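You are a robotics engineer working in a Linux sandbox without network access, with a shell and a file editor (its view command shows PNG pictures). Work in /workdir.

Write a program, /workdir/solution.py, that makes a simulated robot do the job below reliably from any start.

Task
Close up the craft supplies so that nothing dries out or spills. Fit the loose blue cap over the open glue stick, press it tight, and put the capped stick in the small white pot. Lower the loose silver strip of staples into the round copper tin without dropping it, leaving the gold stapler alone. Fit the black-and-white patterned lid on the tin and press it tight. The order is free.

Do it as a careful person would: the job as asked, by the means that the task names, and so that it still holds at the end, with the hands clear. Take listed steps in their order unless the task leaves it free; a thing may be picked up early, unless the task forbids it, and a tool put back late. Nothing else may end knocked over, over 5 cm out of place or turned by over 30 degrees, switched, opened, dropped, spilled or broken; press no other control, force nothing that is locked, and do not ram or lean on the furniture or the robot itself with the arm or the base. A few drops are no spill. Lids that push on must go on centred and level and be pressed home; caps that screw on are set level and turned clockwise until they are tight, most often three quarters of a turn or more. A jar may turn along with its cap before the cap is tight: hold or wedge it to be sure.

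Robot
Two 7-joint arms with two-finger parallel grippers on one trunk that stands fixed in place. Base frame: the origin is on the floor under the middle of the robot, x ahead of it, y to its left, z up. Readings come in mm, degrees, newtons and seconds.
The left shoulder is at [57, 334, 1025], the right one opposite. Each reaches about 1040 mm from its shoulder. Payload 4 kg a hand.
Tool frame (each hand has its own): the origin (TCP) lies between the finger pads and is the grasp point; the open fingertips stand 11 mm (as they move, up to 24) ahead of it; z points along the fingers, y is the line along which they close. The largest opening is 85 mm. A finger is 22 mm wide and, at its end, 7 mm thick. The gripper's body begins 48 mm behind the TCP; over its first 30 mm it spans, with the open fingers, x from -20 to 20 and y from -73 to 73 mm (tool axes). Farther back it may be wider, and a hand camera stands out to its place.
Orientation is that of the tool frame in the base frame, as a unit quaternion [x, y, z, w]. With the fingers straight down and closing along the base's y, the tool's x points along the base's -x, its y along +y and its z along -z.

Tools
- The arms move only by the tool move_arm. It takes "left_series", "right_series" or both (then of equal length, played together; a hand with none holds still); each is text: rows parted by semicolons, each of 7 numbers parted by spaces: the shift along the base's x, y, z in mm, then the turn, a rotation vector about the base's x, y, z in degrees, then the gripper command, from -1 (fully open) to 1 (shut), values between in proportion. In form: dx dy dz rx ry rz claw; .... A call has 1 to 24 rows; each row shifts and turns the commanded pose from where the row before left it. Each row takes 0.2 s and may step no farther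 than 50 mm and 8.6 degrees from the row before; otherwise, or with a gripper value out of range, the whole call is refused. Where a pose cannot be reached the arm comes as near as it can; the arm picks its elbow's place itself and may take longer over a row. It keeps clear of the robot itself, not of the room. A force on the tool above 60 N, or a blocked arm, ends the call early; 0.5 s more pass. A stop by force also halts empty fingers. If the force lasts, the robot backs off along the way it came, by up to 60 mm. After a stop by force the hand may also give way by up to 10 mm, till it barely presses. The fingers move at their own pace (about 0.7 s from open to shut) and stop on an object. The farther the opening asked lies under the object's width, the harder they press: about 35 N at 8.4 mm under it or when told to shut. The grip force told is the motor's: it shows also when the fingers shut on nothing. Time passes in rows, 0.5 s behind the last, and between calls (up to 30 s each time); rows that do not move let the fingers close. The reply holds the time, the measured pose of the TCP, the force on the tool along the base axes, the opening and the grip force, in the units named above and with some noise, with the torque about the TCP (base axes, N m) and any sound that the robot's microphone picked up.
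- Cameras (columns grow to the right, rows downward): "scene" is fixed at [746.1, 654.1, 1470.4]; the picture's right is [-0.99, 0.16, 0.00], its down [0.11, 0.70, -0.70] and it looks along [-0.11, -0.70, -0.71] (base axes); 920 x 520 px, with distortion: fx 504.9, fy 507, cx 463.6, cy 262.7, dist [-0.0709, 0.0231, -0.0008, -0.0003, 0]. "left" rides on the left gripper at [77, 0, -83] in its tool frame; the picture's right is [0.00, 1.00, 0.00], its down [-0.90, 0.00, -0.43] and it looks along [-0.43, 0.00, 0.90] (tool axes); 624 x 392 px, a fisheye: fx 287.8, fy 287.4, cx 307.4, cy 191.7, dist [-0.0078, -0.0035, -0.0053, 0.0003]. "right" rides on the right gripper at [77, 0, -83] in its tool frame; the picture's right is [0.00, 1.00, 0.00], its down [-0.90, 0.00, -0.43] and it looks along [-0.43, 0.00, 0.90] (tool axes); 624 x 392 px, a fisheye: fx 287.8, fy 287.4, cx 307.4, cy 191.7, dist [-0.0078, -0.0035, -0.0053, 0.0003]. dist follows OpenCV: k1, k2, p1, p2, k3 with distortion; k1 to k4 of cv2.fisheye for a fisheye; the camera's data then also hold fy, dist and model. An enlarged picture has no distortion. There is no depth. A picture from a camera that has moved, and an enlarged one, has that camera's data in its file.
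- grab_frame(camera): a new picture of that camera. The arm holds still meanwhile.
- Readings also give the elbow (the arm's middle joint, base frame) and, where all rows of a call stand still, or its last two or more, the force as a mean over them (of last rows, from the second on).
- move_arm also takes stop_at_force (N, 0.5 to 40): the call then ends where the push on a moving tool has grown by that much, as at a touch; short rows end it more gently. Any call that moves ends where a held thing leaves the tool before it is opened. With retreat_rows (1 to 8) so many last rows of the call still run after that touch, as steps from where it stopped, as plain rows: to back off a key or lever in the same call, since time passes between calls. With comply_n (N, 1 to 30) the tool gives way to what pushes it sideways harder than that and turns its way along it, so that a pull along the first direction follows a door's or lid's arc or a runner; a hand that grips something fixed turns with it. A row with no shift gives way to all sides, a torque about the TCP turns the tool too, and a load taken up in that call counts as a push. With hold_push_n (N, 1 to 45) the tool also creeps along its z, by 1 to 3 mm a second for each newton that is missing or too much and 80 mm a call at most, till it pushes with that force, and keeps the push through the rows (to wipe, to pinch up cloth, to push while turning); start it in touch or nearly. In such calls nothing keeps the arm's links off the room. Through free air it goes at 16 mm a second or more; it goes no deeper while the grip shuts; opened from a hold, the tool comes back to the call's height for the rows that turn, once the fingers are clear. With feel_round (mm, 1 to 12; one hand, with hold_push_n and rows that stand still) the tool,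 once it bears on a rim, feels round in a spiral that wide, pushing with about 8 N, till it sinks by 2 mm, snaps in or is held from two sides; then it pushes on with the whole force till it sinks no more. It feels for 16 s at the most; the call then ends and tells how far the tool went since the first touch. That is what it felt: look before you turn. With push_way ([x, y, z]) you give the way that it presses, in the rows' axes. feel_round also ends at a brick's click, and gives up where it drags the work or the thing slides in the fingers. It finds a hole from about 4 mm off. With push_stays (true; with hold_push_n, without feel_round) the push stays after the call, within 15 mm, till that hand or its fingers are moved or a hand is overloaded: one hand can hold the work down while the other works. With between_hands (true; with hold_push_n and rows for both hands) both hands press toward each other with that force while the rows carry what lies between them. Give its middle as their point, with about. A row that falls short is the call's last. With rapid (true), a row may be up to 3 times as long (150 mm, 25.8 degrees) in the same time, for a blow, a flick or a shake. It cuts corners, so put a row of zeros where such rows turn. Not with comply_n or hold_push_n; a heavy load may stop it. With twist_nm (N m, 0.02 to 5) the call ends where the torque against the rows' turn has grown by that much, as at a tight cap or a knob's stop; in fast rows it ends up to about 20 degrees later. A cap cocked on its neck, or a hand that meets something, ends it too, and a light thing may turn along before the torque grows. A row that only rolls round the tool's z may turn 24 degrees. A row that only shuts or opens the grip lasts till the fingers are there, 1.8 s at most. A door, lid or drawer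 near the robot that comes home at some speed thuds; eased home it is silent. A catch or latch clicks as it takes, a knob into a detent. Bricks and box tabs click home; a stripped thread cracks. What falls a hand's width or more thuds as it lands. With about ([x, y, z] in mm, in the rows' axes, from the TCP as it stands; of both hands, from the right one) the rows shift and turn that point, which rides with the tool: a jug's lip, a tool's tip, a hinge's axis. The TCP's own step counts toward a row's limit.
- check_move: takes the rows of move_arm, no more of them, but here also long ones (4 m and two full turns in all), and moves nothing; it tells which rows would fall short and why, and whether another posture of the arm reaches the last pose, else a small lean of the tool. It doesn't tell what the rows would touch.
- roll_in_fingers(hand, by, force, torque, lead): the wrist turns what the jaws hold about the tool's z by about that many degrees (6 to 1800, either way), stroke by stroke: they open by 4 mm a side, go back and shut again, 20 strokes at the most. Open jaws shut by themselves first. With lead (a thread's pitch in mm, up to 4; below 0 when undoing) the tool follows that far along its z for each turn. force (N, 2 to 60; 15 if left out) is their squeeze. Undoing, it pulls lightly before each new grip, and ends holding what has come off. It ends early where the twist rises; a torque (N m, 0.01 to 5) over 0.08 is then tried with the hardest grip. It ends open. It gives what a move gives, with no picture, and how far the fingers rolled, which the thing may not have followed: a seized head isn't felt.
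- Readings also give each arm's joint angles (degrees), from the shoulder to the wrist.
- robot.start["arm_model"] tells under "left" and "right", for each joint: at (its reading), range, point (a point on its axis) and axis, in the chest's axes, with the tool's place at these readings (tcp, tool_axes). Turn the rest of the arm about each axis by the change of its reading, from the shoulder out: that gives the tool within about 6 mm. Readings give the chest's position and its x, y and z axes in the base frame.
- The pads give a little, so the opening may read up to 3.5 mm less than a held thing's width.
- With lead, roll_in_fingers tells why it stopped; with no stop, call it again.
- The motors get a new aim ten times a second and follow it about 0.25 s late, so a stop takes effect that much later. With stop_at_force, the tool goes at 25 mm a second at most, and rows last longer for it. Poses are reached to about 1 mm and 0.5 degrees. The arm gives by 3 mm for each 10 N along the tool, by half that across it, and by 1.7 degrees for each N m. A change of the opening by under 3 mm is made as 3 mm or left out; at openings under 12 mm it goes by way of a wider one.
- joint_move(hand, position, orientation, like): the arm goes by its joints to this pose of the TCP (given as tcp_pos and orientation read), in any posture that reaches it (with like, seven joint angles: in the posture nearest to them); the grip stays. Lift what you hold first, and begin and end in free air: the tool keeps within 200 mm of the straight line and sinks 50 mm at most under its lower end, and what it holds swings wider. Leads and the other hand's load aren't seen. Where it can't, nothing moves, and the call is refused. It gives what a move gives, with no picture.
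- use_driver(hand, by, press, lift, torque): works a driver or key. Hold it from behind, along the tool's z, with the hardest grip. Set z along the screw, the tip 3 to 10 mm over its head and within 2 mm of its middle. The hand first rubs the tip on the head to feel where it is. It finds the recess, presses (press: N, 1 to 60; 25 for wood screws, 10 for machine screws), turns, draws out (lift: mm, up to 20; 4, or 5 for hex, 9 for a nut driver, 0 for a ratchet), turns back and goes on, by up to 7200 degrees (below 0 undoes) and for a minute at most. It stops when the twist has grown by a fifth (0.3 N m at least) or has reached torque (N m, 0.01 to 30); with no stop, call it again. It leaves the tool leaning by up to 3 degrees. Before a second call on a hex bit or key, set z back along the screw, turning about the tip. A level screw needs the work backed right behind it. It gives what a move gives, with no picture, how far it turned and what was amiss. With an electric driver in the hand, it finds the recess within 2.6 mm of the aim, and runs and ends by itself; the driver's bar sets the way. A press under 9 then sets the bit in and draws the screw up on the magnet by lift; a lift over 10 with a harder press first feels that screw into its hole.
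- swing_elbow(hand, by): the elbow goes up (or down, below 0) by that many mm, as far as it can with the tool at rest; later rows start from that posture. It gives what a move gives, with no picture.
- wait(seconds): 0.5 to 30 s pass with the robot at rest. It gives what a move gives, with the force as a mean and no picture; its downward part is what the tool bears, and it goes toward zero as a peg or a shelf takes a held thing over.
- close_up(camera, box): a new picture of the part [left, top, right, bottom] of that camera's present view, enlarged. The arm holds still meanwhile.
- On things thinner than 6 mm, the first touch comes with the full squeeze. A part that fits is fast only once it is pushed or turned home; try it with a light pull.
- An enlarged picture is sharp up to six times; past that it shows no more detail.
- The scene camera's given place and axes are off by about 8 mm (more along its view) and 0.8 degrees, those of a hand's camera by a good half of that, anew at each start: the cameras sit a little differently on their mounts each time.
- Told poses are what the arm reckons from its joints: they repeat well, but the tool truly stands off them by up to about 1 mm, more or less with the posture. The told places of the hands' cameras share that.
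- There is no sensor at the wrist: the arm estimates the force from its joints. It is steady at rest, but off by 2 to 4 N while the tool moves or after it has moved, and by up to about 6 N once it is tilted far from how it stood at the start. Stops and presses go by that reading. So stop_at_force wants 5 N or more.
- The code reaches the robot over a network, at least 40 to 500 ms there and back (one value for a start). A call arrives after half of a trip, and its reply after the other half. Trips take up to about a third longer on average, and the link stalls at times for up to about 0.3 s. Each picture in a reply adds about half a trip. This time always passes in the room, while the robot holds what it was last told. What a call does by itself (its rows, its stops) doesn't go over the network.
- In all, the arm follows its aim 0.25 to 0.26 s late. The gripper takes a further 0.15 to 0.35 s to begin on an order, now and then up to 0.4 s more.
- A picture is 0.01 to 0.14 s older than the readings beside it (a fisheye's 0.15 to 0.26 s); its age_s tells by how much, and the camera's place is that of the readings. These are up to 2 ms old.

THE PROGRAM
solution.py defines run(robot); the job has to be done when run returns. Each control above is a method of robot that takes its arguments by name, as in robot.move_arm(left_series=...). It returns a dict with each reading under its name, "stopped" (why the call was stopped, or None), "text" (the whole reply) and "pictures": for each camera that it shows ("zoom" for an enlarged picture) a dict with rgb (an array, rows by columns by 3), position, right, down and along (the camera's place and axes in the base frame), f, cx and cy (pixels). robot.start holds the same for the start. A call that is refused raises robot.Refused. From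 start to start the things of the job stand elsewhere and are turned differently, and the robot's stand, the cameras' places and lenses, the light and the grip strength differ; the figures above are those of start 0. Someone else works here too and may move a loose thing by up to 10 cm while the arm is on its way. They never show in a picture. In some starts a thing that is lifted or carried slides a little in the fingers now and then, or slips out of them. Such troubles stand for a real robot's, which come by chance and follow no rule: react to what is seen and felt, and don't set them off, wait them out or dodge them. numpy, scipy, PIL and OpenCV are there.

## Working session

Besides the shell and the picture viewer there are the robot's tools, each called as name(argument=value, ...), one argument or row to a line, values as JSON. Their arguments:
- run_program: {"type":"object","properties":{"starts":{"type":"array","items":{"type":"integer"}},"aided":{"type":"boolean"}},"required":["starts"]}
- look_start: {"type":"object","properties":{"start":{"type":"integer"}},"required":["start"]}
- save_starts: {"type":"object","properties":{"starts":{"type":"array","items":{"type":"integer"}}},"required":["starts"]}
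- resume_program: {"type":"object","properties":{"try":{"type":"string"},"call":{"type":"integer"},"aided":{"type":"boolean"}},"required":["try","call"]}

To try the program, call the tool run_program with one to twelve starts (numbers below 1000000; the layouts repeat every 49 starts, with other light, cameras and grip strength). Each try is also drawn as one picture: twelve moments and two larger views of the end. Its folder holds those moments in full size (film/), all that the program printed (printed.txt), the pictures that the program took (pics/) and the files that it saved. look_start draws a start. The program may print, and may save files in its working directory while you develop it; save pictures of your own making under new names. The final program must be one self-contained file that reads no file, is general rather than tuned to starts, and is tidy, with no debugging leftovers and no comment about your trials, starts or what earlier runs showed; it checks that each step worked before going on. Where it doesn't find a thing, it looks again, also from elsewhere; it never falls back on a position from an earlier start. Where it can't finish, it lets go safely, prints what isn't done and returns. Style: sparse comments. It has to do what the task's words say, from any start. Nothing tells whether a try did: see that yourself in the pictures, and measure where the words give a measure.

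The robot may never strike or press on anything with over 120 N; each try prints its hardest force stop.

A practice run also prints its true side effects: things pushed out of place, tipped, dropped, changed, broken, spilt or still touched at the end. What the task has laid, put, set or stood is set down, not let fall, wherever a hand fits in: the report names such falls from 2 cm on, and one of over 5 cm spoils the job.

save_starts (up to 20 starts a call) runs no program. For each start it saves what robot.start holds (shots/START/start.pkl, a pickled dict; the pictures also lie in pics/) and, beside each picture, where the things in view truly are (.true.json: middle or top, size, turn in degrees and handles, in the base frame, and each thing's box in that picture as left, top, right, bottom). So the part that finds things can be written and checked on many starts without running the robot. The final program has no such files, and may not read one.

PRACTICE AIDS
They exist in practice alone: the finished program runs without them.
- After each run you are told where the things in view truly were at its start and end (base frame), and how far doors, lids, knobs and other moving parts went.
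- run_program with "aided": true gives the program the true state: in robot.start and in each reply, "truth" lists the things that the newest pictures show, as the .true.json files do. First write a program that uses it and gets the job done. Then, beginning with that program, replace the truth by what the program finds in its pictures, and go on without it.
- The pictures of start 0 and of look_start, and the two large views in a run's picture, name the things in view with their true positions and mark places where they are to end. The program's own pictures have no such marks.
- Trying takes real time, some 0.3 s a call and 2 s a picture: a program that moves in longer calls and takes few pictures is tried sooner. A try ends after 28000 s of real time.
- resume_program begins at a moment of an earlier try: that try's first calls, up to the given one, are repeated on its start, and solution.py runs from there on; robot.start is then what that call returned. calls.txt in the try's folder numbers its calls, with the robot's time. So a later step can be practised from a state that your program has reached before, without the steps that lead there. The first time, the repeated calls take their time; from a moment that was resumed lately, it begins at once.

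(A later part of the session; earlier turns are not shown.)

```bash
cd /workdir && cmp solution.py tmp/final_043.py && wc -l solution.py && python3 -m py_compile solution.py && ls
```

```text
1186 solution.py
__pycache__
build.py
cu.py
ds.py
ed.py
ends.py
exp_lib.py
mc.py
mk.py
mont.py
pics
runs
shots
show.sh
show_truth.py
solution.py
src
start0
summ.py
t1.py
t10.py
t11.py
t12.py
t13.py
t2.py
t3.py
t4.py
t5.py
t6.py
t7.py
t8.py
t9.py
tmp
vis0.py
```

```bash
cd /workdir && sed -n 1,420p solution.py
```

```text
"""Cap the glue stick and stand it in the pot; put the staples in the tin and close it."""
import itertools
import re
from collections import namedtuple

import cv2
import numpy as np
from scipy.optimize import least_squares
from scipy.spatial.transform import Rotation as Rot

X, Y, UP = np.eye(3)
DESK = 750.0
WORK_DEPTH = (480, 1030)
HANDS = ('left', 'right')


def unit(v):
    return v / np.linalg.norm(v, axis=-1, keepdims=True)


def turn(axis, degrees):
    return Rot.from_rotvec(np.radians(degrees) * np.asarray(axis, float))


def ramp(value, low, high):
    return np.clip((value - low) / (high - low), 0, 1)


def heading(v):
    return np.degrees(np.arctan2(v[1], v[0]))


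def apart(a, b):
    return float(np.hypot(a[0] - b[0], a[1] - b[1]))


class Pose(namedtuple('Pose', 'p rot')):
    def apply(self, points):
        return self.p + self.rot.apply(points)

    def __mul__(self, other):
        return Pose(self.apply(other.p), self.rot * other.rot)

    def inv(self):
        return Pose(-self.rot.inv().apply(self.p), self.rot.inv())

    def shifted(self, by):
        return Pose(self.p + by, self.rot)

    def turned(self, rot, about):
        return Pose(about + rot.apply(self.p - about), rot * self.rot)


def standing(xy, lift=0.0, yaw=0.0):
    return Pose(np.array([xy[0], xy[1], DESK + lift]), turn(UP, yaw))


# ---------------------------------------------------------------- shapes

def circle(radius, z, n=60):
    a = (np.arange(n) + 0.5) * 2 * np.pi / n
    out = np.column_stack([np.cos(a), np.sin(a), np.zeros(n)])
    return radius * out + z * UP, np.cross(UP, out)


def line(a, b, n):
    a, b = np.array(a, float), np.array(b, float)
    return a + np.outer((np.arange(n) + 0.5) / n, b - a), np.tile(unit(b - a), (n, 1))


class Shape:
    """Edges and coloured patches of a thing, in a frame at the middle of its foot.

    `clarity` is the share of its edges that can be expected to show, `proof` the score that confirms it.
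    """

    def seen(self, points, eye):
        rays = np.geomspace(0.8, 90, 24)[:, None] * unit(eye - points)[:, None]
        return ~self.inside(points[:, None] + rays).any(1)

    def edges(self, eye):
        points, along = (np.concatenate(part) for part in zip(*self.curves(eye)))
        seen = self.seen(points, eye)
        return points[seen], along[seen]


class Round(Shape):
    yaws, turns, proof = (0,), (), 0.55

    def __init__(self, outline, rings, paint, side=None, clarity=1):
        self.radii, self.heights = np.array(outline, float).T
        self.radius, self.height = self.radii.max(), self.heights[-1]
        self.rings = self.rims = [circle(*ring) for ring in rings]
        self.side, self.clarity = side, clarity
        self.paint = {colour: np.concatenate([circle(*ring, 24)[0] for ring in zones])
                      for colour, zones in paint.items()}
        self.posts = np.array([[0, 0, self.radius]])
        self.body = np.concatenate([circle(self.radius, z, 16)[0] for z in np.linspace(0, self.height, 6)])

    def inside(self, q):
        limit = np.interp(q[..., 2], self.heights, self.radii, left=0, right=0)
        return np.hypot(q[..., 0], q[..., 1]) < limit - 0.25

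    def curves(self, eye):
        away = np.hypot(*eye[:2])
        if not self.side or away < 3 * self.radius:
            return self.rings
        radius, low, high = self.side
        grazing = np.degrees(np.arccos(radius / away))
        feet = [turn(UP, heading(eye) + s * grazing).apply(radius * X) for s in (-1, 1)]
        return self.rings + [line(foot + low * UP, foot + high * UP, int(high - low) // 2) for foot in feet]


class Bar(Shape):
    yaws, turns, clarity, proof = range(0, 180, 9), [(UP, 8)], 0.8, 0.7

    def __init__(self, length, width, height):
        a, b = length / 2, width / 2
        self.half, self.radius, self.height = np.array([a, b]), np.hypot(a, b), height
        top = [line([-a, s, height], [a, s, height], 30) for s in (-b, b)]
        top += [line([s, -b, height], [s, b, height], 15) for s in (-a, a)]
        self.lines = top + [line([-a, s, 0], [a, s, 0], 10) for s in (-b, b)]
        self.rims = top
        self.paint = {'grey': line([4 - a, 0, height], [a - 4, 0, height], 20)[0]}
        self.posts = np.array([[x, 0, b + 1] for x in np.linspace(b - a, a - b, 7)])
        self.body = np.concatenate([points for points, _ in self.lines[4:]])

    def inside(self, q):
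        return (np.abs(q[..., :2]) < self.half - 0.25).all(-1) & (q[..., 2] < self.height)

    def curves(self, eye):
        return self.lines


STRIP_LENGTH = 50
STICK_BODY = [(13, 0), (13, 12), (12.6, 12.1), (12.6, 65)]
SHAPES = {
    'lid': Round([(34, 0), (34, 7), (32.1, 9)], [(34, 7), (32.1, 9), (27.8, 9), (34, 0)],
                 {'copper': [(30.5, 9)], 'pattern': [(8, 9), (14, 9), (19, 9), (24, 9)]}),
    'tin': Round([(31.8, 0), (31.8, 16)], [(31.8, 16), (31.15, 16), (31.8, 0)],
                 {'copper': [(16, 16), (22, 16), (28, 16)]}),
    'cap': Round([(12.9, 0), (12.9, 27), (11.85, 28)], [(12.85, 27), (11.85, 28), (12.9, 0)],
                 {'blue': [(4, 28), (9, 28)]}, (12.9, 1, 26)),
    'stick': Round(STICK_BODY + [(10.85, 65.1), (10.85, 73), (9.5, 73.1), (9.5, 79.5), (8.5, 81)],
                   [(9.5, 79.5), (10.85, 73), (12.6, 65), (12.65, 60), (12.65, 12.3), (13, 0)],
                   {'grey': [(3, 81), (7, 81)], 'blue': [(13, 6), (13, 10), (12.7, 62.5)]}, (12.6, 13, 64), 0.62),
    'capped stick': Round(STICK_BODY + [(12.9, 65.1), (12.9, 92), (11.85, 93)],
                          [(12.85, 92), (11.85, 93), (12.65, 60), (12.65, 12.3)],
                          {'blue': [(4, 93), (9, 93)]}, (12.7, 13, 91)),
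    'closed tin': Round([(31.8, 0), (31.8, 11.9), (34, 12), (34, 19), (32.1, 21)],
                        [(34, 19), (32.1, 21), (27.8, 21), (34, 12)],
                        {'copper': [(30.5, 21)], 'pattern': [(8, 21), (14, 21), (19, 21), (24, 21)]}),
    'pot': Round([(25, 0), (34, 40), (35.3, 70)], [(35, 70), (33, 70)],
                 {'grey': [(20, 70), (28, 70)], 'shade': [(8, 70), (16, 70), (24, 70)]}),
    'filled pot': Round([(25, 0), (34, 40), (35.3, 70), (13, 70.1), (13, 97)], [(35, 70), (33, 70)],
                        {'blue': [(4, 97), (9, 97)]}),
    'strip': Bar(STRIP_LENGTH, 12.6, 6.3),
}


# ---------------------------------------------------------------- pictures

Sight = namedtuple('Sight', 'pose score')


def sample(image, uv):
    maps = uv.reshape(-1, uv.shape[-2], 2).astype(np.float32)
    parts = [cv2.remap(image, maps[i:i + 30000], None, cv2.INTER_LINEAR)
             for i in range(0, len(maps), 30000)]
    return np.concatenate(parts).reshape(uv.shape[:-1] + image.shape[2:])


def camera_pose(picture):
    axes = np.column_stack([picture[k] for k in ('right', 'down', 'along')])
    return Pose(np.array(picture['position']), Rot.from_matrix(axes))


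class View:
    """An enlarged (pinhole) picture, seen from the told camera pose corrected by `mount`."""

    def __init__(self, picture, mount):
        self.told = camera_pose(picture)
        self.camera = self.told * mount
        self.f, self.centre = picture['f'], np.array([picture['cx'], picture['cy']])
        self.log = np.log(picture['rgb'].astype(np.float32) + 15)
        self.fields = {}
        warmth = self.log[..., 0] - self.log[..., 2]
        self.cast = np.median(np.append(warmth[np.abs(warmth) < 0.4], 0))
        self.level = np.median(self.log[..., 1])
        self.blue = ramp(self.cast - warmth, 0.08, 0.28) * (picture['rgb'][..., 0] < 220)
        self.pale = ramp(np.abs(warmth - self.cast), 0.35, 0.2) * ramp(self.log[..., 1] - self.level, -0.8, -0.5)

    def project(self, points):
        v = (points - self.camera.p) @ self.camera.rot.as_matrix()
        return self.centre + self.f * v[..., :2] / np.maximum(v[..., 2:], 1)

    def ray(self, uv):
        return self.camera.rot.apply(np.append((np.array(uv) - self.centre) / self.f, 1))

    def holds(self, points):
        uv = self.project(points)
        return ((uv > 1) & (uv < np.array(self.log.shape[1::-1]) - 2)).all(-1)

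    def field(self, blur):
        """Edge direction (as a doubled angle) times the log of edge contrast over noise."""
        if blur not in self.fields:
            smooth = cv2.GaussianBlur(self.log, (0, 0), blur)
            gx, gy = (cv2.Sobel(smooth, cv2.CV_32F, a, 1 - a) * (blur / 3.2) for a in (1, 0))
            xx, yy, xy = (gx * gx).mean(2), (gy * gy).mean(2), (gx * gy).mean(2)
            energy = xx + yy + 1e-9
            floor = 0.03 ** 2 + 3 * np.percentile(energy[::4, ::4], 35)
            self.fields[blur] = np.dstack([xx - yy, 2 * xy]) * (np.log1p(energy / floor) / energy)[..., None]
        return self.fields[blur]

    def across(self, points, along):
        t = unit(self.project(points + 0.1 * along) - self.project(points))
        return np.column_stack([t[:, 1] ** 2 - t[:, 0] ** 2, -2 * t[:, 0] * t[:, 1]]).astype(np.float32)

    def shown(self, points, along):
        """The share of these points at which the picture has an edge that runs this way."""
        field = sample(self.field(1.2), self.project(points))
        strength = np.linalg.norm(field, axis=1) + 1e-6
        agreement = (field * self.across(points, along)).sum(1) / strength
        return np.mean(ramp(strength, 0.5, 1.1) * ramp(agreement, 0.55, 0.85))

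    def edges(self, shape, pose):
        points, along = shape.edges(pose.inv().apply(self.camera.p))
        return pose.apply(points), pose.rot.apply(along)

    def patch(self, shape, pose, colour):
        points, eye = shape.paint.get(colour, np.empty((0, 3))), pose.inv().apply(self.camera.p)
        normals = np.where(points[:, 2:] < shape.height, unit(points * (X + Y) + 1e-6), UP)
        facing = (normals * unit(eye - points)).sum(1) > 0.15
        return pose.apply(points[facing & shape.seen(points, eye)])

    def fit(self, shape, pose, slides, turns=()):
        """Coarse-to-fine search for the pose; slides and turns are (axis, largest amount)."""
        pixel = np.linalg.norm(pose.p + shape.height * UP - self.camera.p) / self.f
        slides = [slide for slide in slides if slide[1]]
        axes = [(a, 0 * a) for a, _ in slides] + [(0 * a, a) for a, _ in turns]
        spans = np.array([s for _, s in (*slides, *turns)], float)
        limits = spans.copy()
        gone = 0 * spans
        coarse = float(np.clip(round(1 / pixel), 2, 6))
        for blur, step in ((coarse, 1.2 * coarse), (coarse / 2, 0.5 * coarse), (1.2, 0.7), (1.2, 0.25)):
            points, along = self.edges(shape, pose)
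            weights, n = self.across(points, along), len(points)
            if step > 0.7:
                points = np.concatenate([points, self.patch(shape, pose, 'blue')])
            pivot = points.mean(0)
            uv = self.project(points)
            moves = np.array([self.project(points + d + np.cross(np.radians(w), points - pivot)) - uv
                              for d, w in axes])
            steps = np.minimum(step / np.sqrt((moves ** 2).sum(2).mean(1)), spans / 2)
            counts = np.ceil(spans / steps).astype(int)
            grid = np.array(list(itertools.product(*[range(-k, k + 1) for k in counts]))) * steps
            grid = grid[(np.abs(gone + grid) <= limits + steps).all(1)]
            scores = []
            for part in np.array_split(grid, len(grid) // 3000 + 1):
                at = uv + np.tensordot(part, moves, 1)
                score = (sample(self.field(blur), at[:, :n]) * weights).sum(2).mean(1)
                scores.append(score + 2 * sample(self.blue, at[:, n:]).mean(1) if len(uv) > n else score)
            best = grid[np.concatenate(scores).argmax()]
            d, w = np.tensordot(best, np.array(axes), 1)
            pose = pose.turned(Rot.from_rotvec(np.radians(w)), pivot).shifted(d)
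            gone, spans = gone + best, (3 if blur > 2.5 else 1.5) * steps
        return Sight(pose, self.judge(shape, pose))

    def judge(self, shape, pose):
        """0 to 1: the share of the shape's edges that show, lowered where colours are wrong."""
        points, along = self.edges(shape, pose)
        if self.holds(points).mean() < 0.7:
            return 0.0
        score = min(1, self.shown(points, along) / shape.clarity)
        if isinstance(shape, Bar):
            a, b = shape.half
            beyond = [[line([e * (a + 3), s, shape.height], [e * (a + 14), s, shape.height], 8)
                       for s in (-b, b)] for e in (-1, 1)]
            runs_on = [[self.shown(pose.apply(p), pose.rot.apply(t)) for p, t in end] for end in beyond]
            score *= 1 - np.mean(runs_on, axis=1).max() ** 2
        for colour in shape.paint:
            patch = self.patch(shape, pose, colour)
            score *= self.share(colour, sample(self.log, self.project(patch))) if len(patch) else 0.85
        return float(score)

    def share(self, colour, pixels):
        warmth = pixels[:, 0] - pixels[:, 2] - self.cast
        if colour == 'blue':
            return min(1, 2 * ramp(-warmth, 0.05, 0.2).mean())
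        if colour == 'copper':
            return min(1, 1.4 * np.mean((warmth > 0.25) & (pixels[:, 0] - pixels[:, 1] > 0.45 * warmth)))
        if colour == 'shade':
            return np.clip((self.level - np.percentile(pixels[:, 1], 20)) / 0.3, 0.2, 1)
        grey = min(1, 1.2 * np.mean(np.abs(warmth) < 0.25))
        return grey * min(1, pixels[:, 1].std() / 0.15) if colour == 'pattern' else grey

    def plain(self, points):
        """How bare the desk looks at these points, from 0 to 1 each."""
        uv = self.project(points)
        bare = ramp(np.linalg.norm(sample(self.field(1.2), uv), axis=-1), 2.2, 1.2) * sample(self.pale, uv)
        return np.where(self.holds(points), bare, 0.75)

    def alone(self, shape, pose):
        around = np.concatenate([circle(gap + r, 0, 24)[0] + [x, y, 0]
                                 for x, y, r in shape.posts for gap in (10, 16, 22)])
        outside = np.linalg.norm(around[:, None, :2] - shape.posts[:, :2], axis=2) > shape.posts[:, 2] + 8
        around = around[outside.all(1)]
        return self.plain(pose.apply(around[shape.seen(around, pose.inv().apply(self.camera.p))])).mean()

    def hints(self, shape, keep):
        """Rough poses anywhere on the desk at which the shape's rims match the picture."""
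        h, w = self.log.shape[:2]
        drop = self.camera.p[2] - DESK - shape.height
        rays = np.array([self.ray(uv) for uv in ((0, 0), (w, 0), (0, h), (w, h))])
        corners = self.camera.p[:2] + drop * rays[:, :2] / np.maximum(-rays[:, 2:], 0.7)
        corners[:, 0] = np.clip(corners[:, 0], *WORK_DEPTH)
        cell = 1.5 * drop / self.f
        xs, ys = (np.arange(lo, hi + cell, cell) for lo, hi in zip(corners.min(0), corners.max(0)))
        grid = np.stack(np.meshgrid(xs, ys, DESK, indexing='ij'), -1)[:, :, 0]
        n = int(shape.radius / cell) + 2
        maps, flats = np.zeros((len(shape.yaws),) + grid.shape[:2], np.float32), {}
        for rim in shape.rims:
            z = rim[0][0, 2]
            if z not in flats:
                flat = sample(self.field(1.2), self.project(grid + z * UP))
                flats[z] = cv2.split(flat / np.maximum(np.linalg.norm(flat, axis=2, keepdims=True), 1.4))
            for i, yaw in enumerate(shape.yaws):
                points, along = (turn(UP, yaw).apply(part) for part in rim)
                kernel = np.zeros((2 * n + 1, 2 * n + 1, 2), np.float32)
                cells = tuple(np.round(points[:, :2] / cell).astype(int).T + n)
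                np.add.at(kernel, cells, self.across(grid.mean((0, 1)) + points, along) / len(points))
                match = sum(cv2.filter2D(flat, -1, part) for flat, part in zip(flats[z], cv2.split(kernel)))
                maps[i] += np.sqrt(np.maximum(match, 0))
        bare = cv2.blur(self.plain(grid), (2 * n + int(40 / cell),) * 2)
        best, which = maps.max(0) ** 2 * bare, maps.argmax(0)
        if 'blue' in shape.paint:
            zone = sample(self.blue, self.project(grid + shape.paint['blue'][0, 2] * UP))
            best *= np.minimum(cv2.blur(zone, (2 * n, 2 * n)), 0.1) + 0.02
        peaks = np.argwhere(best == cv2.dilate(best, np.ones((n, n), np.uint8)))
        peaks = peaks[np.argsort(-best[tuple(peaks.T)])[:keep]]
        return [standing(grid[i, j], 0, shape.yaws[which[i, j]]) for i, j in peaks]

    def grounded(self, shape, pose, foot):
        """The pose slid along the line of sight until its foot is at the known height."""
        ray = pose.p + shape.height * UP - self.camera.p
        return pose.shifted(ray * (foot - pose.p[2]) / ray[2])

    def scan(self, shape):
        sights = [self.fit(shape, pose, [(X, 11), (Y, 11), (unit(pose.p - self.camera.p), 12)], shape.turns)
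                  for pose in self.hints(shape, 6)]
        return [Sight(self.grounded(shape, pose, DESK), score ** 2 * self.alone(shape, pose) ** 0.5)
                for pose, score in sights if score > 0.4]


def spot(shape, views):
    """Likely places of the shape, best first; every view that holds a place has its say."""
    found = sorted((s for view in views for s in view.scan(shape)), key=lambda s: -s.score)
    places = []
    for pose, score in found[:8]:
        if all(apart(pose.p, other.pose.p) > 25 for other in places):
            top = pose.apply(circle(shape.radius, shape.height)[0])
            votes = [view.fit(shape, pose, [(X, 20), (Y, 20), (UP, 8)]).score
                     for view in views if view.holds(top).all()]
            places.append(Sight(pose, score * (1 + np.mean(votes or [0]) ** 2) / 2))
    return sorted(places, key=lambda s: -s.score)


# ---------------------------------------------------------------- arms

WRIST, REACH = 309, 718  # wrist to TCP, and shoulder to wrist at most
GAZE, PALM = 9.5, 40  # angles at which the camera looks past the fingers, and between them
EASY_POSTURE = [0, 10, 0, 100, 0, 50, 0]


class Setback(Exception):
    """A step went wrong, and what is known about the desk may be out of date."""


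class Stance(namedtuple('Stance', 'p azimuth tilt')):
    """A tool pose with level jaws: the fingers lean by `tilt` toward `azimuth`, the camera on that side."""

    @property
    def pose(self):
        return Pose(self.p, Rot.from_euler('xyz', [180, -self.tilt, self.azimuth], degrees=True))

    def raised(self, by):
        return self._replace(p=self.p + by * UP)

    def steps(self, goal, length):
        swing = np.hypot(goal.azimuth - self.azimuth, goal.tilt - self.tilt)
        n = int(max(np.linalg.norm(goal.p - self.p) / length, swing / 7.5)) + 1
        return [Stance(*(a + (b - a) * k / n for a, b in zip(self, goal))) for k in range(1, n + 1)]


def bringing(local, point, azimuth, tilt):
    """The stance that brings a point given in the tool frame to a point of the room."""
    return Stance(point - Stance(0 * UP, azimuth, tilt).pose.apply(local), azimuth, tilt)


def fingertip(gap):
    """How far the fingertips stand ahead of the TCP at this opening."""
    swing = gap / 114.3 - 0.103
    return 11 + 57.15 * (np.sqrt(1 - swing ** 2) - 0.767)


def block(x, y, z, step):
    axes = [np.linspace(lo, hi, int((hi - lo) / step) + 2) for lo, hi in (x, y, z)]
    return np.stack(np.meshgrid(*axes), -1).reshape(-1, 3)


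def hand_points(*gaps):
    """Points that fill the gripper and its camera, with the fingers at each of these openings."""
    parts = [block((-20, 20), (0, 42), (-104, -48), 20), block((-38, 38), (0, 38), (-250, -104), 30),
             block((-54, -32), (0, 25), (-120, -84), 20), block((63, 98), (0, 14), (-115, -85), 20),
             block((31, 75), (0, 50), (-166, -144), 25), block((-19, 19), (40, 73), (-92, -68), 20)]
    for gap in gaps:
        g, tip = gap / 2, fingertip(gap)
        parts += [block((-11, 11), (g, g + 7), (tip - 6, tip), 7),
                  block((-11, 11), (g, g + 13), (tip - 38, tip - 6), 8),
                  block((-17, 17), (g, g + 31), (tip - 52, tip - 42), 14)]
```

run_program(
  starts=[748983,461290,667838,899802,148312,422509,520965,383435,838202,478782,62460,127462],
)

```text
start 748983: the program ran to its end; ended at 358 s after 255 calls; force stops 0; side effects: none; picture: runs/043_start748983/film.png
truly, at the start (base frame, mm): glue stick middle [710.0, -83.0, 790.0], turned -86.0 degrees; white cup top [634.0, -105.0, 754.0], turned -113.0 degrees; staple strip middle [586.0, 269.0, 753.0], turned 170.0 degrees; copper tin top [682.0, 292.0, 751.0], turned 101.0 degrees; round copper tin middle [682.0, 292.0, 758.0], turned 101.0 degrees; small white pot middle [634.0, -105.0, 785.0], turned -113.0 degrees; patterned tin lid middle [610.0, 147.0, 754.0], turned -90.0 degrees
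truly, at the end (base frame, mm): glue stick middle [632.0, -105.0, 794.0], turned -85.0 degrees; white cup top [634.0, -105.0, 754.0], turned -113.0 degrees; staple strip middle [687.0, 290.0, 757.0], turned 175.0 degrees; copper tin top [687.0, 290.0, 751.0], turned 99.0 degrees; round copper tin middle [687.0, 290.0, 758.0], turned 99.0 degrees; patterned tin lid middle [687.0, 290.0, 765.0], turned -75.0 degrees; glue cap middle [632.0, -105.0, 833.0], turned -128.0 degrees
truly, parts that move: bead page marker turns from -100 (shut) to 100 (open) degrees: 0.4 at the start, 0.4 to 0.4 on the way, 0.4 at the end; bead page marker turns from -100 (shut) to 100 (open) degrees: 0.4 at the start, 0.4 to 0.4 on the way, 0.4 at the end; bead page marker turns from -100 (shut) to 100 (open) degrees: 0.4 at the start, 0.4 to 0.4 on the way, 0.4 at the end; journal front cover turns from 0 (shut) to 180 (open) degrees: 180 at the start, 180 to 180 on the way, 180 at the end
Done: cap the glue stick and put it in the pot.
Done: put the staples in the tin and close it.

start 461290: the program ran to its end; ended at 450 s after 321 calls; force stops 0; side effects: none; picture: runs/043_start461290/film.png
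truly, at the start (base frame, mm): glue stick middle [722.0, -97.0, 790.0], turned 109.0 degrees; white cup top [817.0, 105.0, 754.0], turned -51.0 degrees; staple strip middle [764.0, -39.0, 753.0], turned -114.0 degrees; copper tin top [704.0, 445.0, 751.0], turned -22.0 degrees; round copper tin middle [704.0, 445.0, 758.0], turned -22.0 degrees; patterned tin lid middle [660.0, 248.0, 754.0], turned -90.0 degrees
truly, at the end (base frame, mm): glue stick middle [816.0, 106.0, 794.0], turned 125.0 degrees; white cup top [817.0, 105.0, 754.0], turned -51.0 degrees; staple strip middle [705.0, 445.0, 757.0], turned -170.0 degrees; copper tin top [705.0, 445.0, 751.0], turned -22.0 degrees; round copper tin middle [705.0, 445.0, 758.0], turned -22.0 degrees; patterned tin lid middle [705.0, 445.0, 765.0], turned -72.0 degrees
truly, parts that move: bead page marker turns from -100 (shut) to 100 (open) degrees: 0.4 at the start, 0.4 to 0.4 on the way, 0.4 at the end; bead page marker turns from -100 (shut) to 100 (open) degrees: 0.4 at the start, 0.4 to 0.4 on the way, 0.4 at the end; squared page turns from 0 (shut) to 180 (open) degrees: 180 at the start, 180 to 180 on the way, 180 at the end; journal front cover turns from 0 (shut) to 180 (open) degrees: 180 at the start, 180 to 180 on the way, 180 at the end
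Done: cap the glue stick and put it in the pot.
the strip is not where it was
Done: put the staples in the tin and close it.

start 667838: the program ran to its end; ended at 376 s after 266 calls; force stops 0; side effects: none; picture: runs/043_start667838/film.png
truly, at the start (base frame, mm): glue stick middle [646.0, -118.0, 790.0], turned 7.0 degrees; staple strip middle [831.0, -47.0, 753.0], turned 163.0 degrees; copper tin top [650.0, 369.0, 751.0], turned -30.0 degrees; round copper tin middle [650.0, 369.0, 758.0], turned -30.0 degrees; patterned tin lid middle [660.0, 175.0, 754.0], turned -90.0 degrees; small white pot middle [707.0, 75.0, 785.0], turned 28.0 degrees
truly, at the end (base frame, mm): glue stick middle [707.0, 76.0, 794.0], turned 22.0 degrees; white cup top [707.0, 75.0, 754.0], turned 28.0 degrees; copper tin top [652.0, 368.0, 751.0], turned -29.0 degrees; round copper tin middle [652.0, 368.0, 758.0], turned -29.0 degrees; patterned tin lid middle [652.0, 368.0, 765.0], turned -72.0 degrees
truly, parts that move: bead page marker turns from -100 (shut) to 100 (open) degrees: 0.4 at the start, 0.4 to 0.4 on the way, 0.4 at the end; squared page turns from 0 (shut) to 180 (open) degrees: 180 at the start, 180 to 180 on the way, 180 at the end; journal front cover turns from 0 (shut) to 180 (open) degrees: 180 at the start, 180 to 180 on the way, 180 at the end; checked page turns from 0 (shut) to 180 (open) degrees: -0 at the start, -0 to -0 on the way, -0 at the end; bead page marker turns from -100 (shut) to 100 (open) degrees: 0.4 at the start, 0.4 to 0.4 on the way, 0.4 at the end; bead page marker turns from -100 (shut) to 100 (open) degrees: 0.4 at the start, 0.4 to 0.4 on the way, 0.4 at the end
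Done: cap the glue stick and put it in the pot.
Done: put the staples in the tin and close it.

start 899802: the program ran to its end; ended at 341 s after 268 calls; force stops 0; side effects: none; picture: runs/043_start899802/film.png
truly, at the start (base frame, mm): glue stick middle [730.0, -182.0, 790.0], turned 175.0 degrees; staple strip middle [633.0, -294.0, 753.0], turned -19.0 degrees; copper tin top [822.0, 197.0, 751.0], turned 108.0 degrees; round copper tin middle [822.0, 197.0, 758.0], turned 108.0 degrees; patterned tin lid middle [660.0, -16.0, 754.0], turned -90.0 degrees
truly, at the end (base frame, mm): glue stick middle [801.0, -82.0, 794.0], turned -179.0 degrees; white cup top [800.0, -82.0, 754.0], turned -176.0 degrees; staple strip middle [824.0, 196.0, 757.0], turned -9.0 degrees; copper tin top [822.0, 196.0, 751.0], turned 109.0 degrees; round copper tin middle [822.0, 196.0, 758.0], turned 109.0 degrees
truly, parts that move: bead page marker turns from -100 (shut) to 100 (open) degrees: 0.4 at the start, 0.4 to 0.4 on the way, 0.4 at the end; bead page marker turns from -100 (shut) to 100 (open) degrees: 0.4 at the start, 0.4 to 0.4 on the way, 0.4 at the end; bead page marker turns from -100 (shut) to 100 (open) degrees: 0.4 at the start, 0.4 to 0.4 on the way, 0.4 at the end; journal front cover turns from 0 (shut) to 180 (open) degrees: 180 at the start, 180 to 180 on the way, 180 at the end; squared page turns from 0 (shut) to 180 (open) degrees: 180 at the start, 180 to 180 on the way, 180 at the end
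Done: cap the glue stick and put it in the pot.
Done: put the staples in the tin and close it.

start 148312: the program ran to its end; ended at 341 s after 285 calls; force stops 0; side effects: none; picture: runs/043_start148312/film.png
truly, at the start (base frame, mm): glue stick middle [712.0, 106.0, 790.0], turned 92.0 degrees; white cup top [806.0, 184.0, 754.0], turned -156.0 degrees; staple strip middle [837.0, 298.0, 753.0], turned 108.0 degrees; copper tin top [732.0, 576.0, 751.0], turned 167.0 degrees; round copper tin middle [732.0, 576.0, 758.0], turned 167.0 degrees; patterned tin lid middle [660.0, 354.0, 754.0], turned -90.0 degrees
truly, at the end (base frame, mm): glue stick middle [808.0, 184.0, 794.0], turned 99.0 degrees; white cup top [806.0, 184.0, 754.0], turned -156.0 degrees; staple strip middle [734.0, 575.0, 757.0], turned -159.0 degrees; copper tin top [734.0, 576.0, 751.0], turned 166.0 degrees; round copper tin middle [734.0, 576.0, 758.0], turned 166.0 degrees; patterned tin lid middle [734.0, 576.0, 765.0], turned -72.0 degrees
truly, parts that move: bead page marker turns from -100 (shut) to 100 (open) degrees: 0.4 at the start, 0.4 to 0.4 on the way, 0.4 at the end; bead page marker turns from -100 (shut) to 100 (open) degrees: 0.4 at the start, 0.4 to 0.4 on the way, 0.4 at the end; bead page marker turns from -100 (shut) to 100 (open) degrees: 0.4 at the start, 0.4 to 0.4 on the way, 0.4 at the end; squared page turns from 0 (shut) to 180 (open) degrees: 180 at the start, 180 to 180 on the way, 180 at the end; journal front cover turns from 0 (shut) to 180 (open) degrees: 180 at the start, 180 to 180 on the way, 180 at the end
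Done: cap the glue stick and put it in the pot.
Done: put the staples in the tin and close it.

start 422509: the program ran to its end; ended at 353 s after 270 calls; force stops 0; side effects: none; picture: runs/043_start422509/film.png
truly, at the start (base frame, mm): glue stick middle [635.0, 124.0, 790.0], turned 86.0 degrees; white cup top [841.0, 103.0, 754.0], turned 35.0 degrees; staple strip middle [748.0, -23.0, 753.0], turned 141.0 degrees; copper tin top [842.0, 208.0, 751.0], turned -7.0 degrees; round copper tin middle [842.0, 208.0, 758.0], turned -7.0 degrees; patterned tin lid middle [660.0, 202.0, 754.0], turned -90.0 degrees; glue cap middle [780.0, -240.0, 764.0], turned -90.0 degrees
truly, at the end (base frame, mm): glue stick middle [840.0, 104.0, 794.0], turned 90.0 degrees; white cup top [841.0, 103.0, 754.0], turned 35.0 degrees; staple strip middle [843.0, 207.0, 757.0], turned 169.0 degrees; copper tin top [842.0, 208.0, 751.0], turned -8.0 degrees; round copper tin middle [842.0, 208.0, 758.0], turned -8.0 degrees
truly, parts that move: bead page marker turns from -100 (shut) to 100 (open) degrees: 0.4 at the start, 0.4 to 0.4 on the way, 0.4 at the end; bead page marker turns from -100 (shut) to 100 (open) degrees: 0.4 at the start, 0.4 to 0.4 on the way, 0.4 at the end; bead page marker turns from -100 (shut) to 100 (open) degrees: 0.4 at the start, 0.4 to 0.4 on the way, 0.4 at the end; squared page turns from 0 (shut) to 180 (open) degrees: 180 at the start, 180 to 180 on the way, 180 at the end; journal front cover turns from 0 (shut) to 180 (open) degrees: 180 at the start, 180 to 180 on the way, 180 at the end; checked page turns from 0 (shut) to 180 (open) degrees: -0 at the start, -0 to -0 on the way, -0 at the end
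Done: cap the glue stick and put it in the pot.
Done: put the staples in the tin and close it.

start 520965: the program ran to its end; ended at 384 s after 274 calls; force stops 0; side effects: none; picture: runs/043_start520965/film.png
truly, at the start (base frame, mm): glue stick middle [567.0, -245.0, 790.0], turned 122.0 degrees; white cup top [689.0, -15.0, 754.0], turned -88.0 degrees; staple strip middle [775.0, 244.0, 753.0], turned 90.0 degrees; copper tin top [578.0, 328.0, 751.0], turned -86.0 degrees; round copper tin middle [578.0, 328.0, 758.0], turned -86.0 degrees; patterned tin lid middle [610.0, 182.0, 754.0], turned -90.0 degrees; small white pot middle [689.0, -15.0, 785.0], turned -88.0 degrees
truly, at the end (base frame, mm): glue stick middle [687.0, -15.0, 794.0], turned 142.0 degrees; white cup top [689.0, -15.0, 754.0], turned -88.0 degrees; staple strip middle [579.0, 327.0, 757.0], turned -180.0 degrees; copper tin top [579.0, 327.0, 751.0], turned -88.0 degrees; round copper tin middle [579.0, 327.0, 758.0], turned -88.0 degrees; patterned tin lid middle [579.0, 327.0, 765.0], turned -76.0 degrees
truly, parts that move: bead page marker turns from -100 (shut) to 100 (open) degrees: 0.4 at the start, 0.4 to 0.4 on the way, 0.4 at the end; bead page marker turns from -100 (shut) to 100 (open) degrees: 0.4 at the start, 0.4 to 0.4 on the way, 0.4 at the end
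Done: cap the glue stick and put it in the pot.
Done: put the staples in the tin and close it.

start 383435: the program ran to its end; ended at 427 s after 291 calls; force stops 0; side effects: none; picture: runs/043_start383435/film.png
truly, at the start (base frame, mm): glue stick middle [691.0, -378.0, 790.0], turned 102.0 degrees; staple strip middle [605.0, -128.0, 753.0], turned -150.0 degrees; copper tin top [588.0, 215.0, 751.0], turned 58.0 degrees; round copper tin middle [588.0, 215.0, 758.0], turned 58.0 degrees; patterned tin lid middle [610.0, 40.0, 754.0], turned -90.0 degrees; glue cap middle [730.0, -240.0, 764.0], turned -90.0 degrees; small white pot middle [724.0, -57.0, 785.0], turned 134.0 degrees
truly, at the end (base frame, mm): glue stick middle [724.0, -57.0, 794.0], turned 128.0 degrees; white cup top [724.0, -57.0, 754.0], turned 134.0 degrees; staple strip middle [590.0, 214.0, 757.0], turned -133.0 degrees; copper tin top [590.0, 214.0, 751.0], turned 59.0 degrees; round copper tin middle [590.0, 214.0, 758.0], turned 59.0 degrees; patterned tin lid middle [590.0, 214.0, 765.0], turned -74.0 degrees
truly, parts that move: bead page marker turns from -100 (shut) to 100 (open) degrees: 0.4 at the start, 0.4 to 0.4 on the way, 0.4 at the end; bead page marker turns from -100 (shut) to 100 (open) degrees: 0.4 at the start, 0.4 to 0.4 on the way, 0.4 at the end; bead page marker turns from -100 (shut) to 100 (open) degrees: 0.4 at the start, 0.4 to 0.4 on the way, 0.4 at the end
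Done: cap the glue stick and put it in the pot.
the strip is not where it was
Done: put the staples in the tin and close it.

start 838202: the program ran to its end; ended at 384 s after 294 calls; force stops 0; side effects: none; picture: runs/043_start838202/film.png
truly, at the start (base frame, mm): glue stick middle [780.0, 66.0, 790.0], turned 129.0 degrees; white cup top [905.0, 11.0, 754.0], turned -179.0 degrees; staple strip middle [706.0, -192.0, 753.0], turned -39.0 degrees; copper tin top [748.0, 397.0, 751.0], turned -134.0 degrees; round copper tin middle [748.0, 397.0, 758.0], turned -134.0 degrees
truly, at the end (base frame, mm): glue stick middle [903.0, 11.0, 794.0], turned 127.0 degrees; white cup top [905.0, 11.0, 754.0], turned -179.0 degrees; staple strip middle [752.0, 394.0, 757.0], turned 2.0 degrees; copper tin top [752.0, 395.0, 751.0], turned -136.0 degrees; round copper tin middle [752.0, 395.0, 758.0], turned -136.0 degrees; patterned tin lid middle [752.0, 395.0, 765.0], turned -67.0 degrees
truly, parts that move: bead page marker turns from -100 (shut) to 100 (open) degrees: 0.4 at the start, 0.4 to 0.4 on the way, 0.4 at the end; bead page marker turns from -100 (shut) to 100 (open) degrees: 0.4 at the start, 0.4 to 0.4 on the way, 0.4 at the end; squared page turns from 0 (shut) to 180 (open) degrees: 180 at the start, 180 to 180 on the way, 180 at the end; page marker knot turns from -85 (shut) to 85 (open) degrees: -0 at the start, -0 to -0 on the way, -0 at the end; checked page turns from 0 (shut) to 180 (open) degrees: -0 at the start, -0 to -0 on the way, -0 at the end
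Done: cap the glue stick and put it in the pot.
the strip is not where it was
Done: put the staples in the tin and close it.

start 478782: the program ran to its end; ended at 342 s after 265 calls; force stops 0; side effects: none; picture: runs/043_start478782/film.png
truly, at the start (base frame, mm): glue stick middle [656.0, -253.0, 790.0], turned -6.0 degrees; white cup top [713.0, 56.0, 754.0], turned -6.0 degrees; staple strip middle [588.0, 182.0, 753.0], turned -39.0 degrees; copper tin top [791.0, 284.0, 751.0], turned 0.0 degrees; round copper tin middle [791.0, 284.0, 758.0], turned 0.0 degrees; patterned tin lid middle [691.0, 190.0, 754.0], turned -90.0 degrees; small white pot middle [713.0, 56.0, 785.0], turned -6.0 degrees; glue cap middle [730.0, -140.0, 764.0], turned -90.0 degrees
truly, at the end (base frame, mm): glue stick middle [712.0, 56.0, 794.0], turned 17.0 degrees; white cup top [713.0, 56.0, 754.0], turned -6.0 degrees; staple strip middle [792.0, 284.0, 757.0], turned -5.0 degrees; copper tin top [792.0, 284.0, 751.0], turned -1.0 degrees; round copper tin middle [792.0, 284.0, 758.0], turned -1.0 degrees
truly, parts that move: bead page marker turns from -100 (shut) to 100 (open) degrees: 0.4 at the start, 0.4 to 0.4 on the way, 0.4 at the end; bead page marker turns from -100 (shut) to 100 (open) degrees: 0.4 at the start, 0.4 to 0.4 on the way, 0.4 at the end; squared page turns from 0 (shut) to 180 (open) degrees: 180 at the start, 180 to 180 on the way, 180 at the end; journal front cover turns from 0 (shut) to 180 (open) degrees: 180 at the start, 180 to 180 on the way, 180 at the end
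Done: cap the glue stick and put it in the pot.
Done: put the staples in the tin and close it.

start 62460: the program ran to its end; ended at 330 s after 260 calls; force stops 0; side effects: none; picture: runs/043_start62460/film.png
truly, at the start (base frame, mm): glue stick middle [735.0, -141.0, 790.0], turned 151.0 degrees; white cup top [751.0, -12.0, 754.0], turned -93.0 degrees; staple strip middle [578.0, 96.0, 753.0], turned -137.0 degrees; copper tin top [699.0, 482.0, 751.0], turned -63.0 degrees; round copper tin middle [699.0, 482.0, 758.0], turned -63.0 degrees; patterned tin lid middle [610.0, 249.0, 754.0], turned -90.0 degrees; pen cap middle [849.0, 440.0, 756.0], turned -88.0 degrees
truly, at the end (base frame, mm): glue stick middle [752.0, -12.0, 794.0], turned 160.0 degrees; white cup top [751.0, -12.0, 754.0], turned -93.0 degrees; staple strip middle [701.0, 481.0, 757.0], turned -167.0 degrees; copper tin top [700.0, 481.0, 751.0], turned -64.0 degrees; round copper tin middle [700.0, 481.0, 758.0], turned -64.0 degrees; patterned tin lid middle [700.0, 481.0, 765.0], turned -69.0 degrees
truly, parts that move: bead page marker turns from -100 (shut) to 100 (open) degrees: 0.4 at the start, 0.4 to 0.4 on the way, 0.4 at the end; bead page marker turns from -100 (shut) to 100 (open) degrees: 0.4 at the start, 0.4 to 0.4 on the way, 0.4 at the end; bead page marker turns from -100 (shut) to 100 (open) degrees: 0.4 at the start, 0.4 to 0.4 on the way, 0.4 at the end
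Done: cap the glue stick and put it in the pot.
Done: put the staples in the tin and close it.

start 127462: the program ran to its end; ended at 351 s after 264 calls; force stops 0; side effects: none; picture: runs/043_start127462/film.png
truly, at the start (base frame, mm): glue stick middle [770.0, 94.0, 790.0], turned 137.0 degrees; white cup top [644.0, -48.0, 754.0], turned -81.0 degrees; staple strip middle [674.0, 222.0, 753.0], turned 162.0 degrees; copper tin top [634.0, 343.0, 751.0], turned 153.0 degrees; round copper tin middle [634.0, 343.0, 758.0], turned 153.0 degrees; small white pot middle [644.0, -48.0, 785.0], turned -81.0 degrees; patterned tin lid middle [660.0, 159.0, 754.0], turned -90.0 degrees; glue cap middle [780.0, -140.0, 764.0], turned -90.0 degrees
truly, at the end (base frame, mm): glue stick middle [642.0, -49.0, 794.0], turned 123.0 degrees; white cup top [644.0, -48.0, 754.0], turned -81.0 degrees; staple strip middle [634.0, 344.0, 757.0], turned -179.0 degrees; copper tin top [634.0, 343.0, 751.0], turned 153.0 degrees; round copper tin middle [634.0, 343.0, 758.0], turned 153.0 degrees; patterned tin lid middle [634.0, 343.0, 765.0], turned -72.0 degrees
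truly, parts that move: bead page marker turns from -100 (shut) to 100 (open) degrees: 0.4 at the start, 0.4 to 0.4 on the way, 0.4 at the end; bead page marker turns from -100 (shut) to 100 (open) degrees: 0.4 at the start, 0.4 to 0.4 on the way, 0.4 at the end; squared page turns from 0 (shut) to 180 (open) degrees: 180 at the start, 180 to 180 on the way, 180 at the end; journal front cover turns from 0 (shut) to 180 (open) degrees: 180 at the start, 180 to 180 on the way, 180 at the end
Done: cap the glue stick and put it in the pot.
Done: put the staples in the tin and close it.
```

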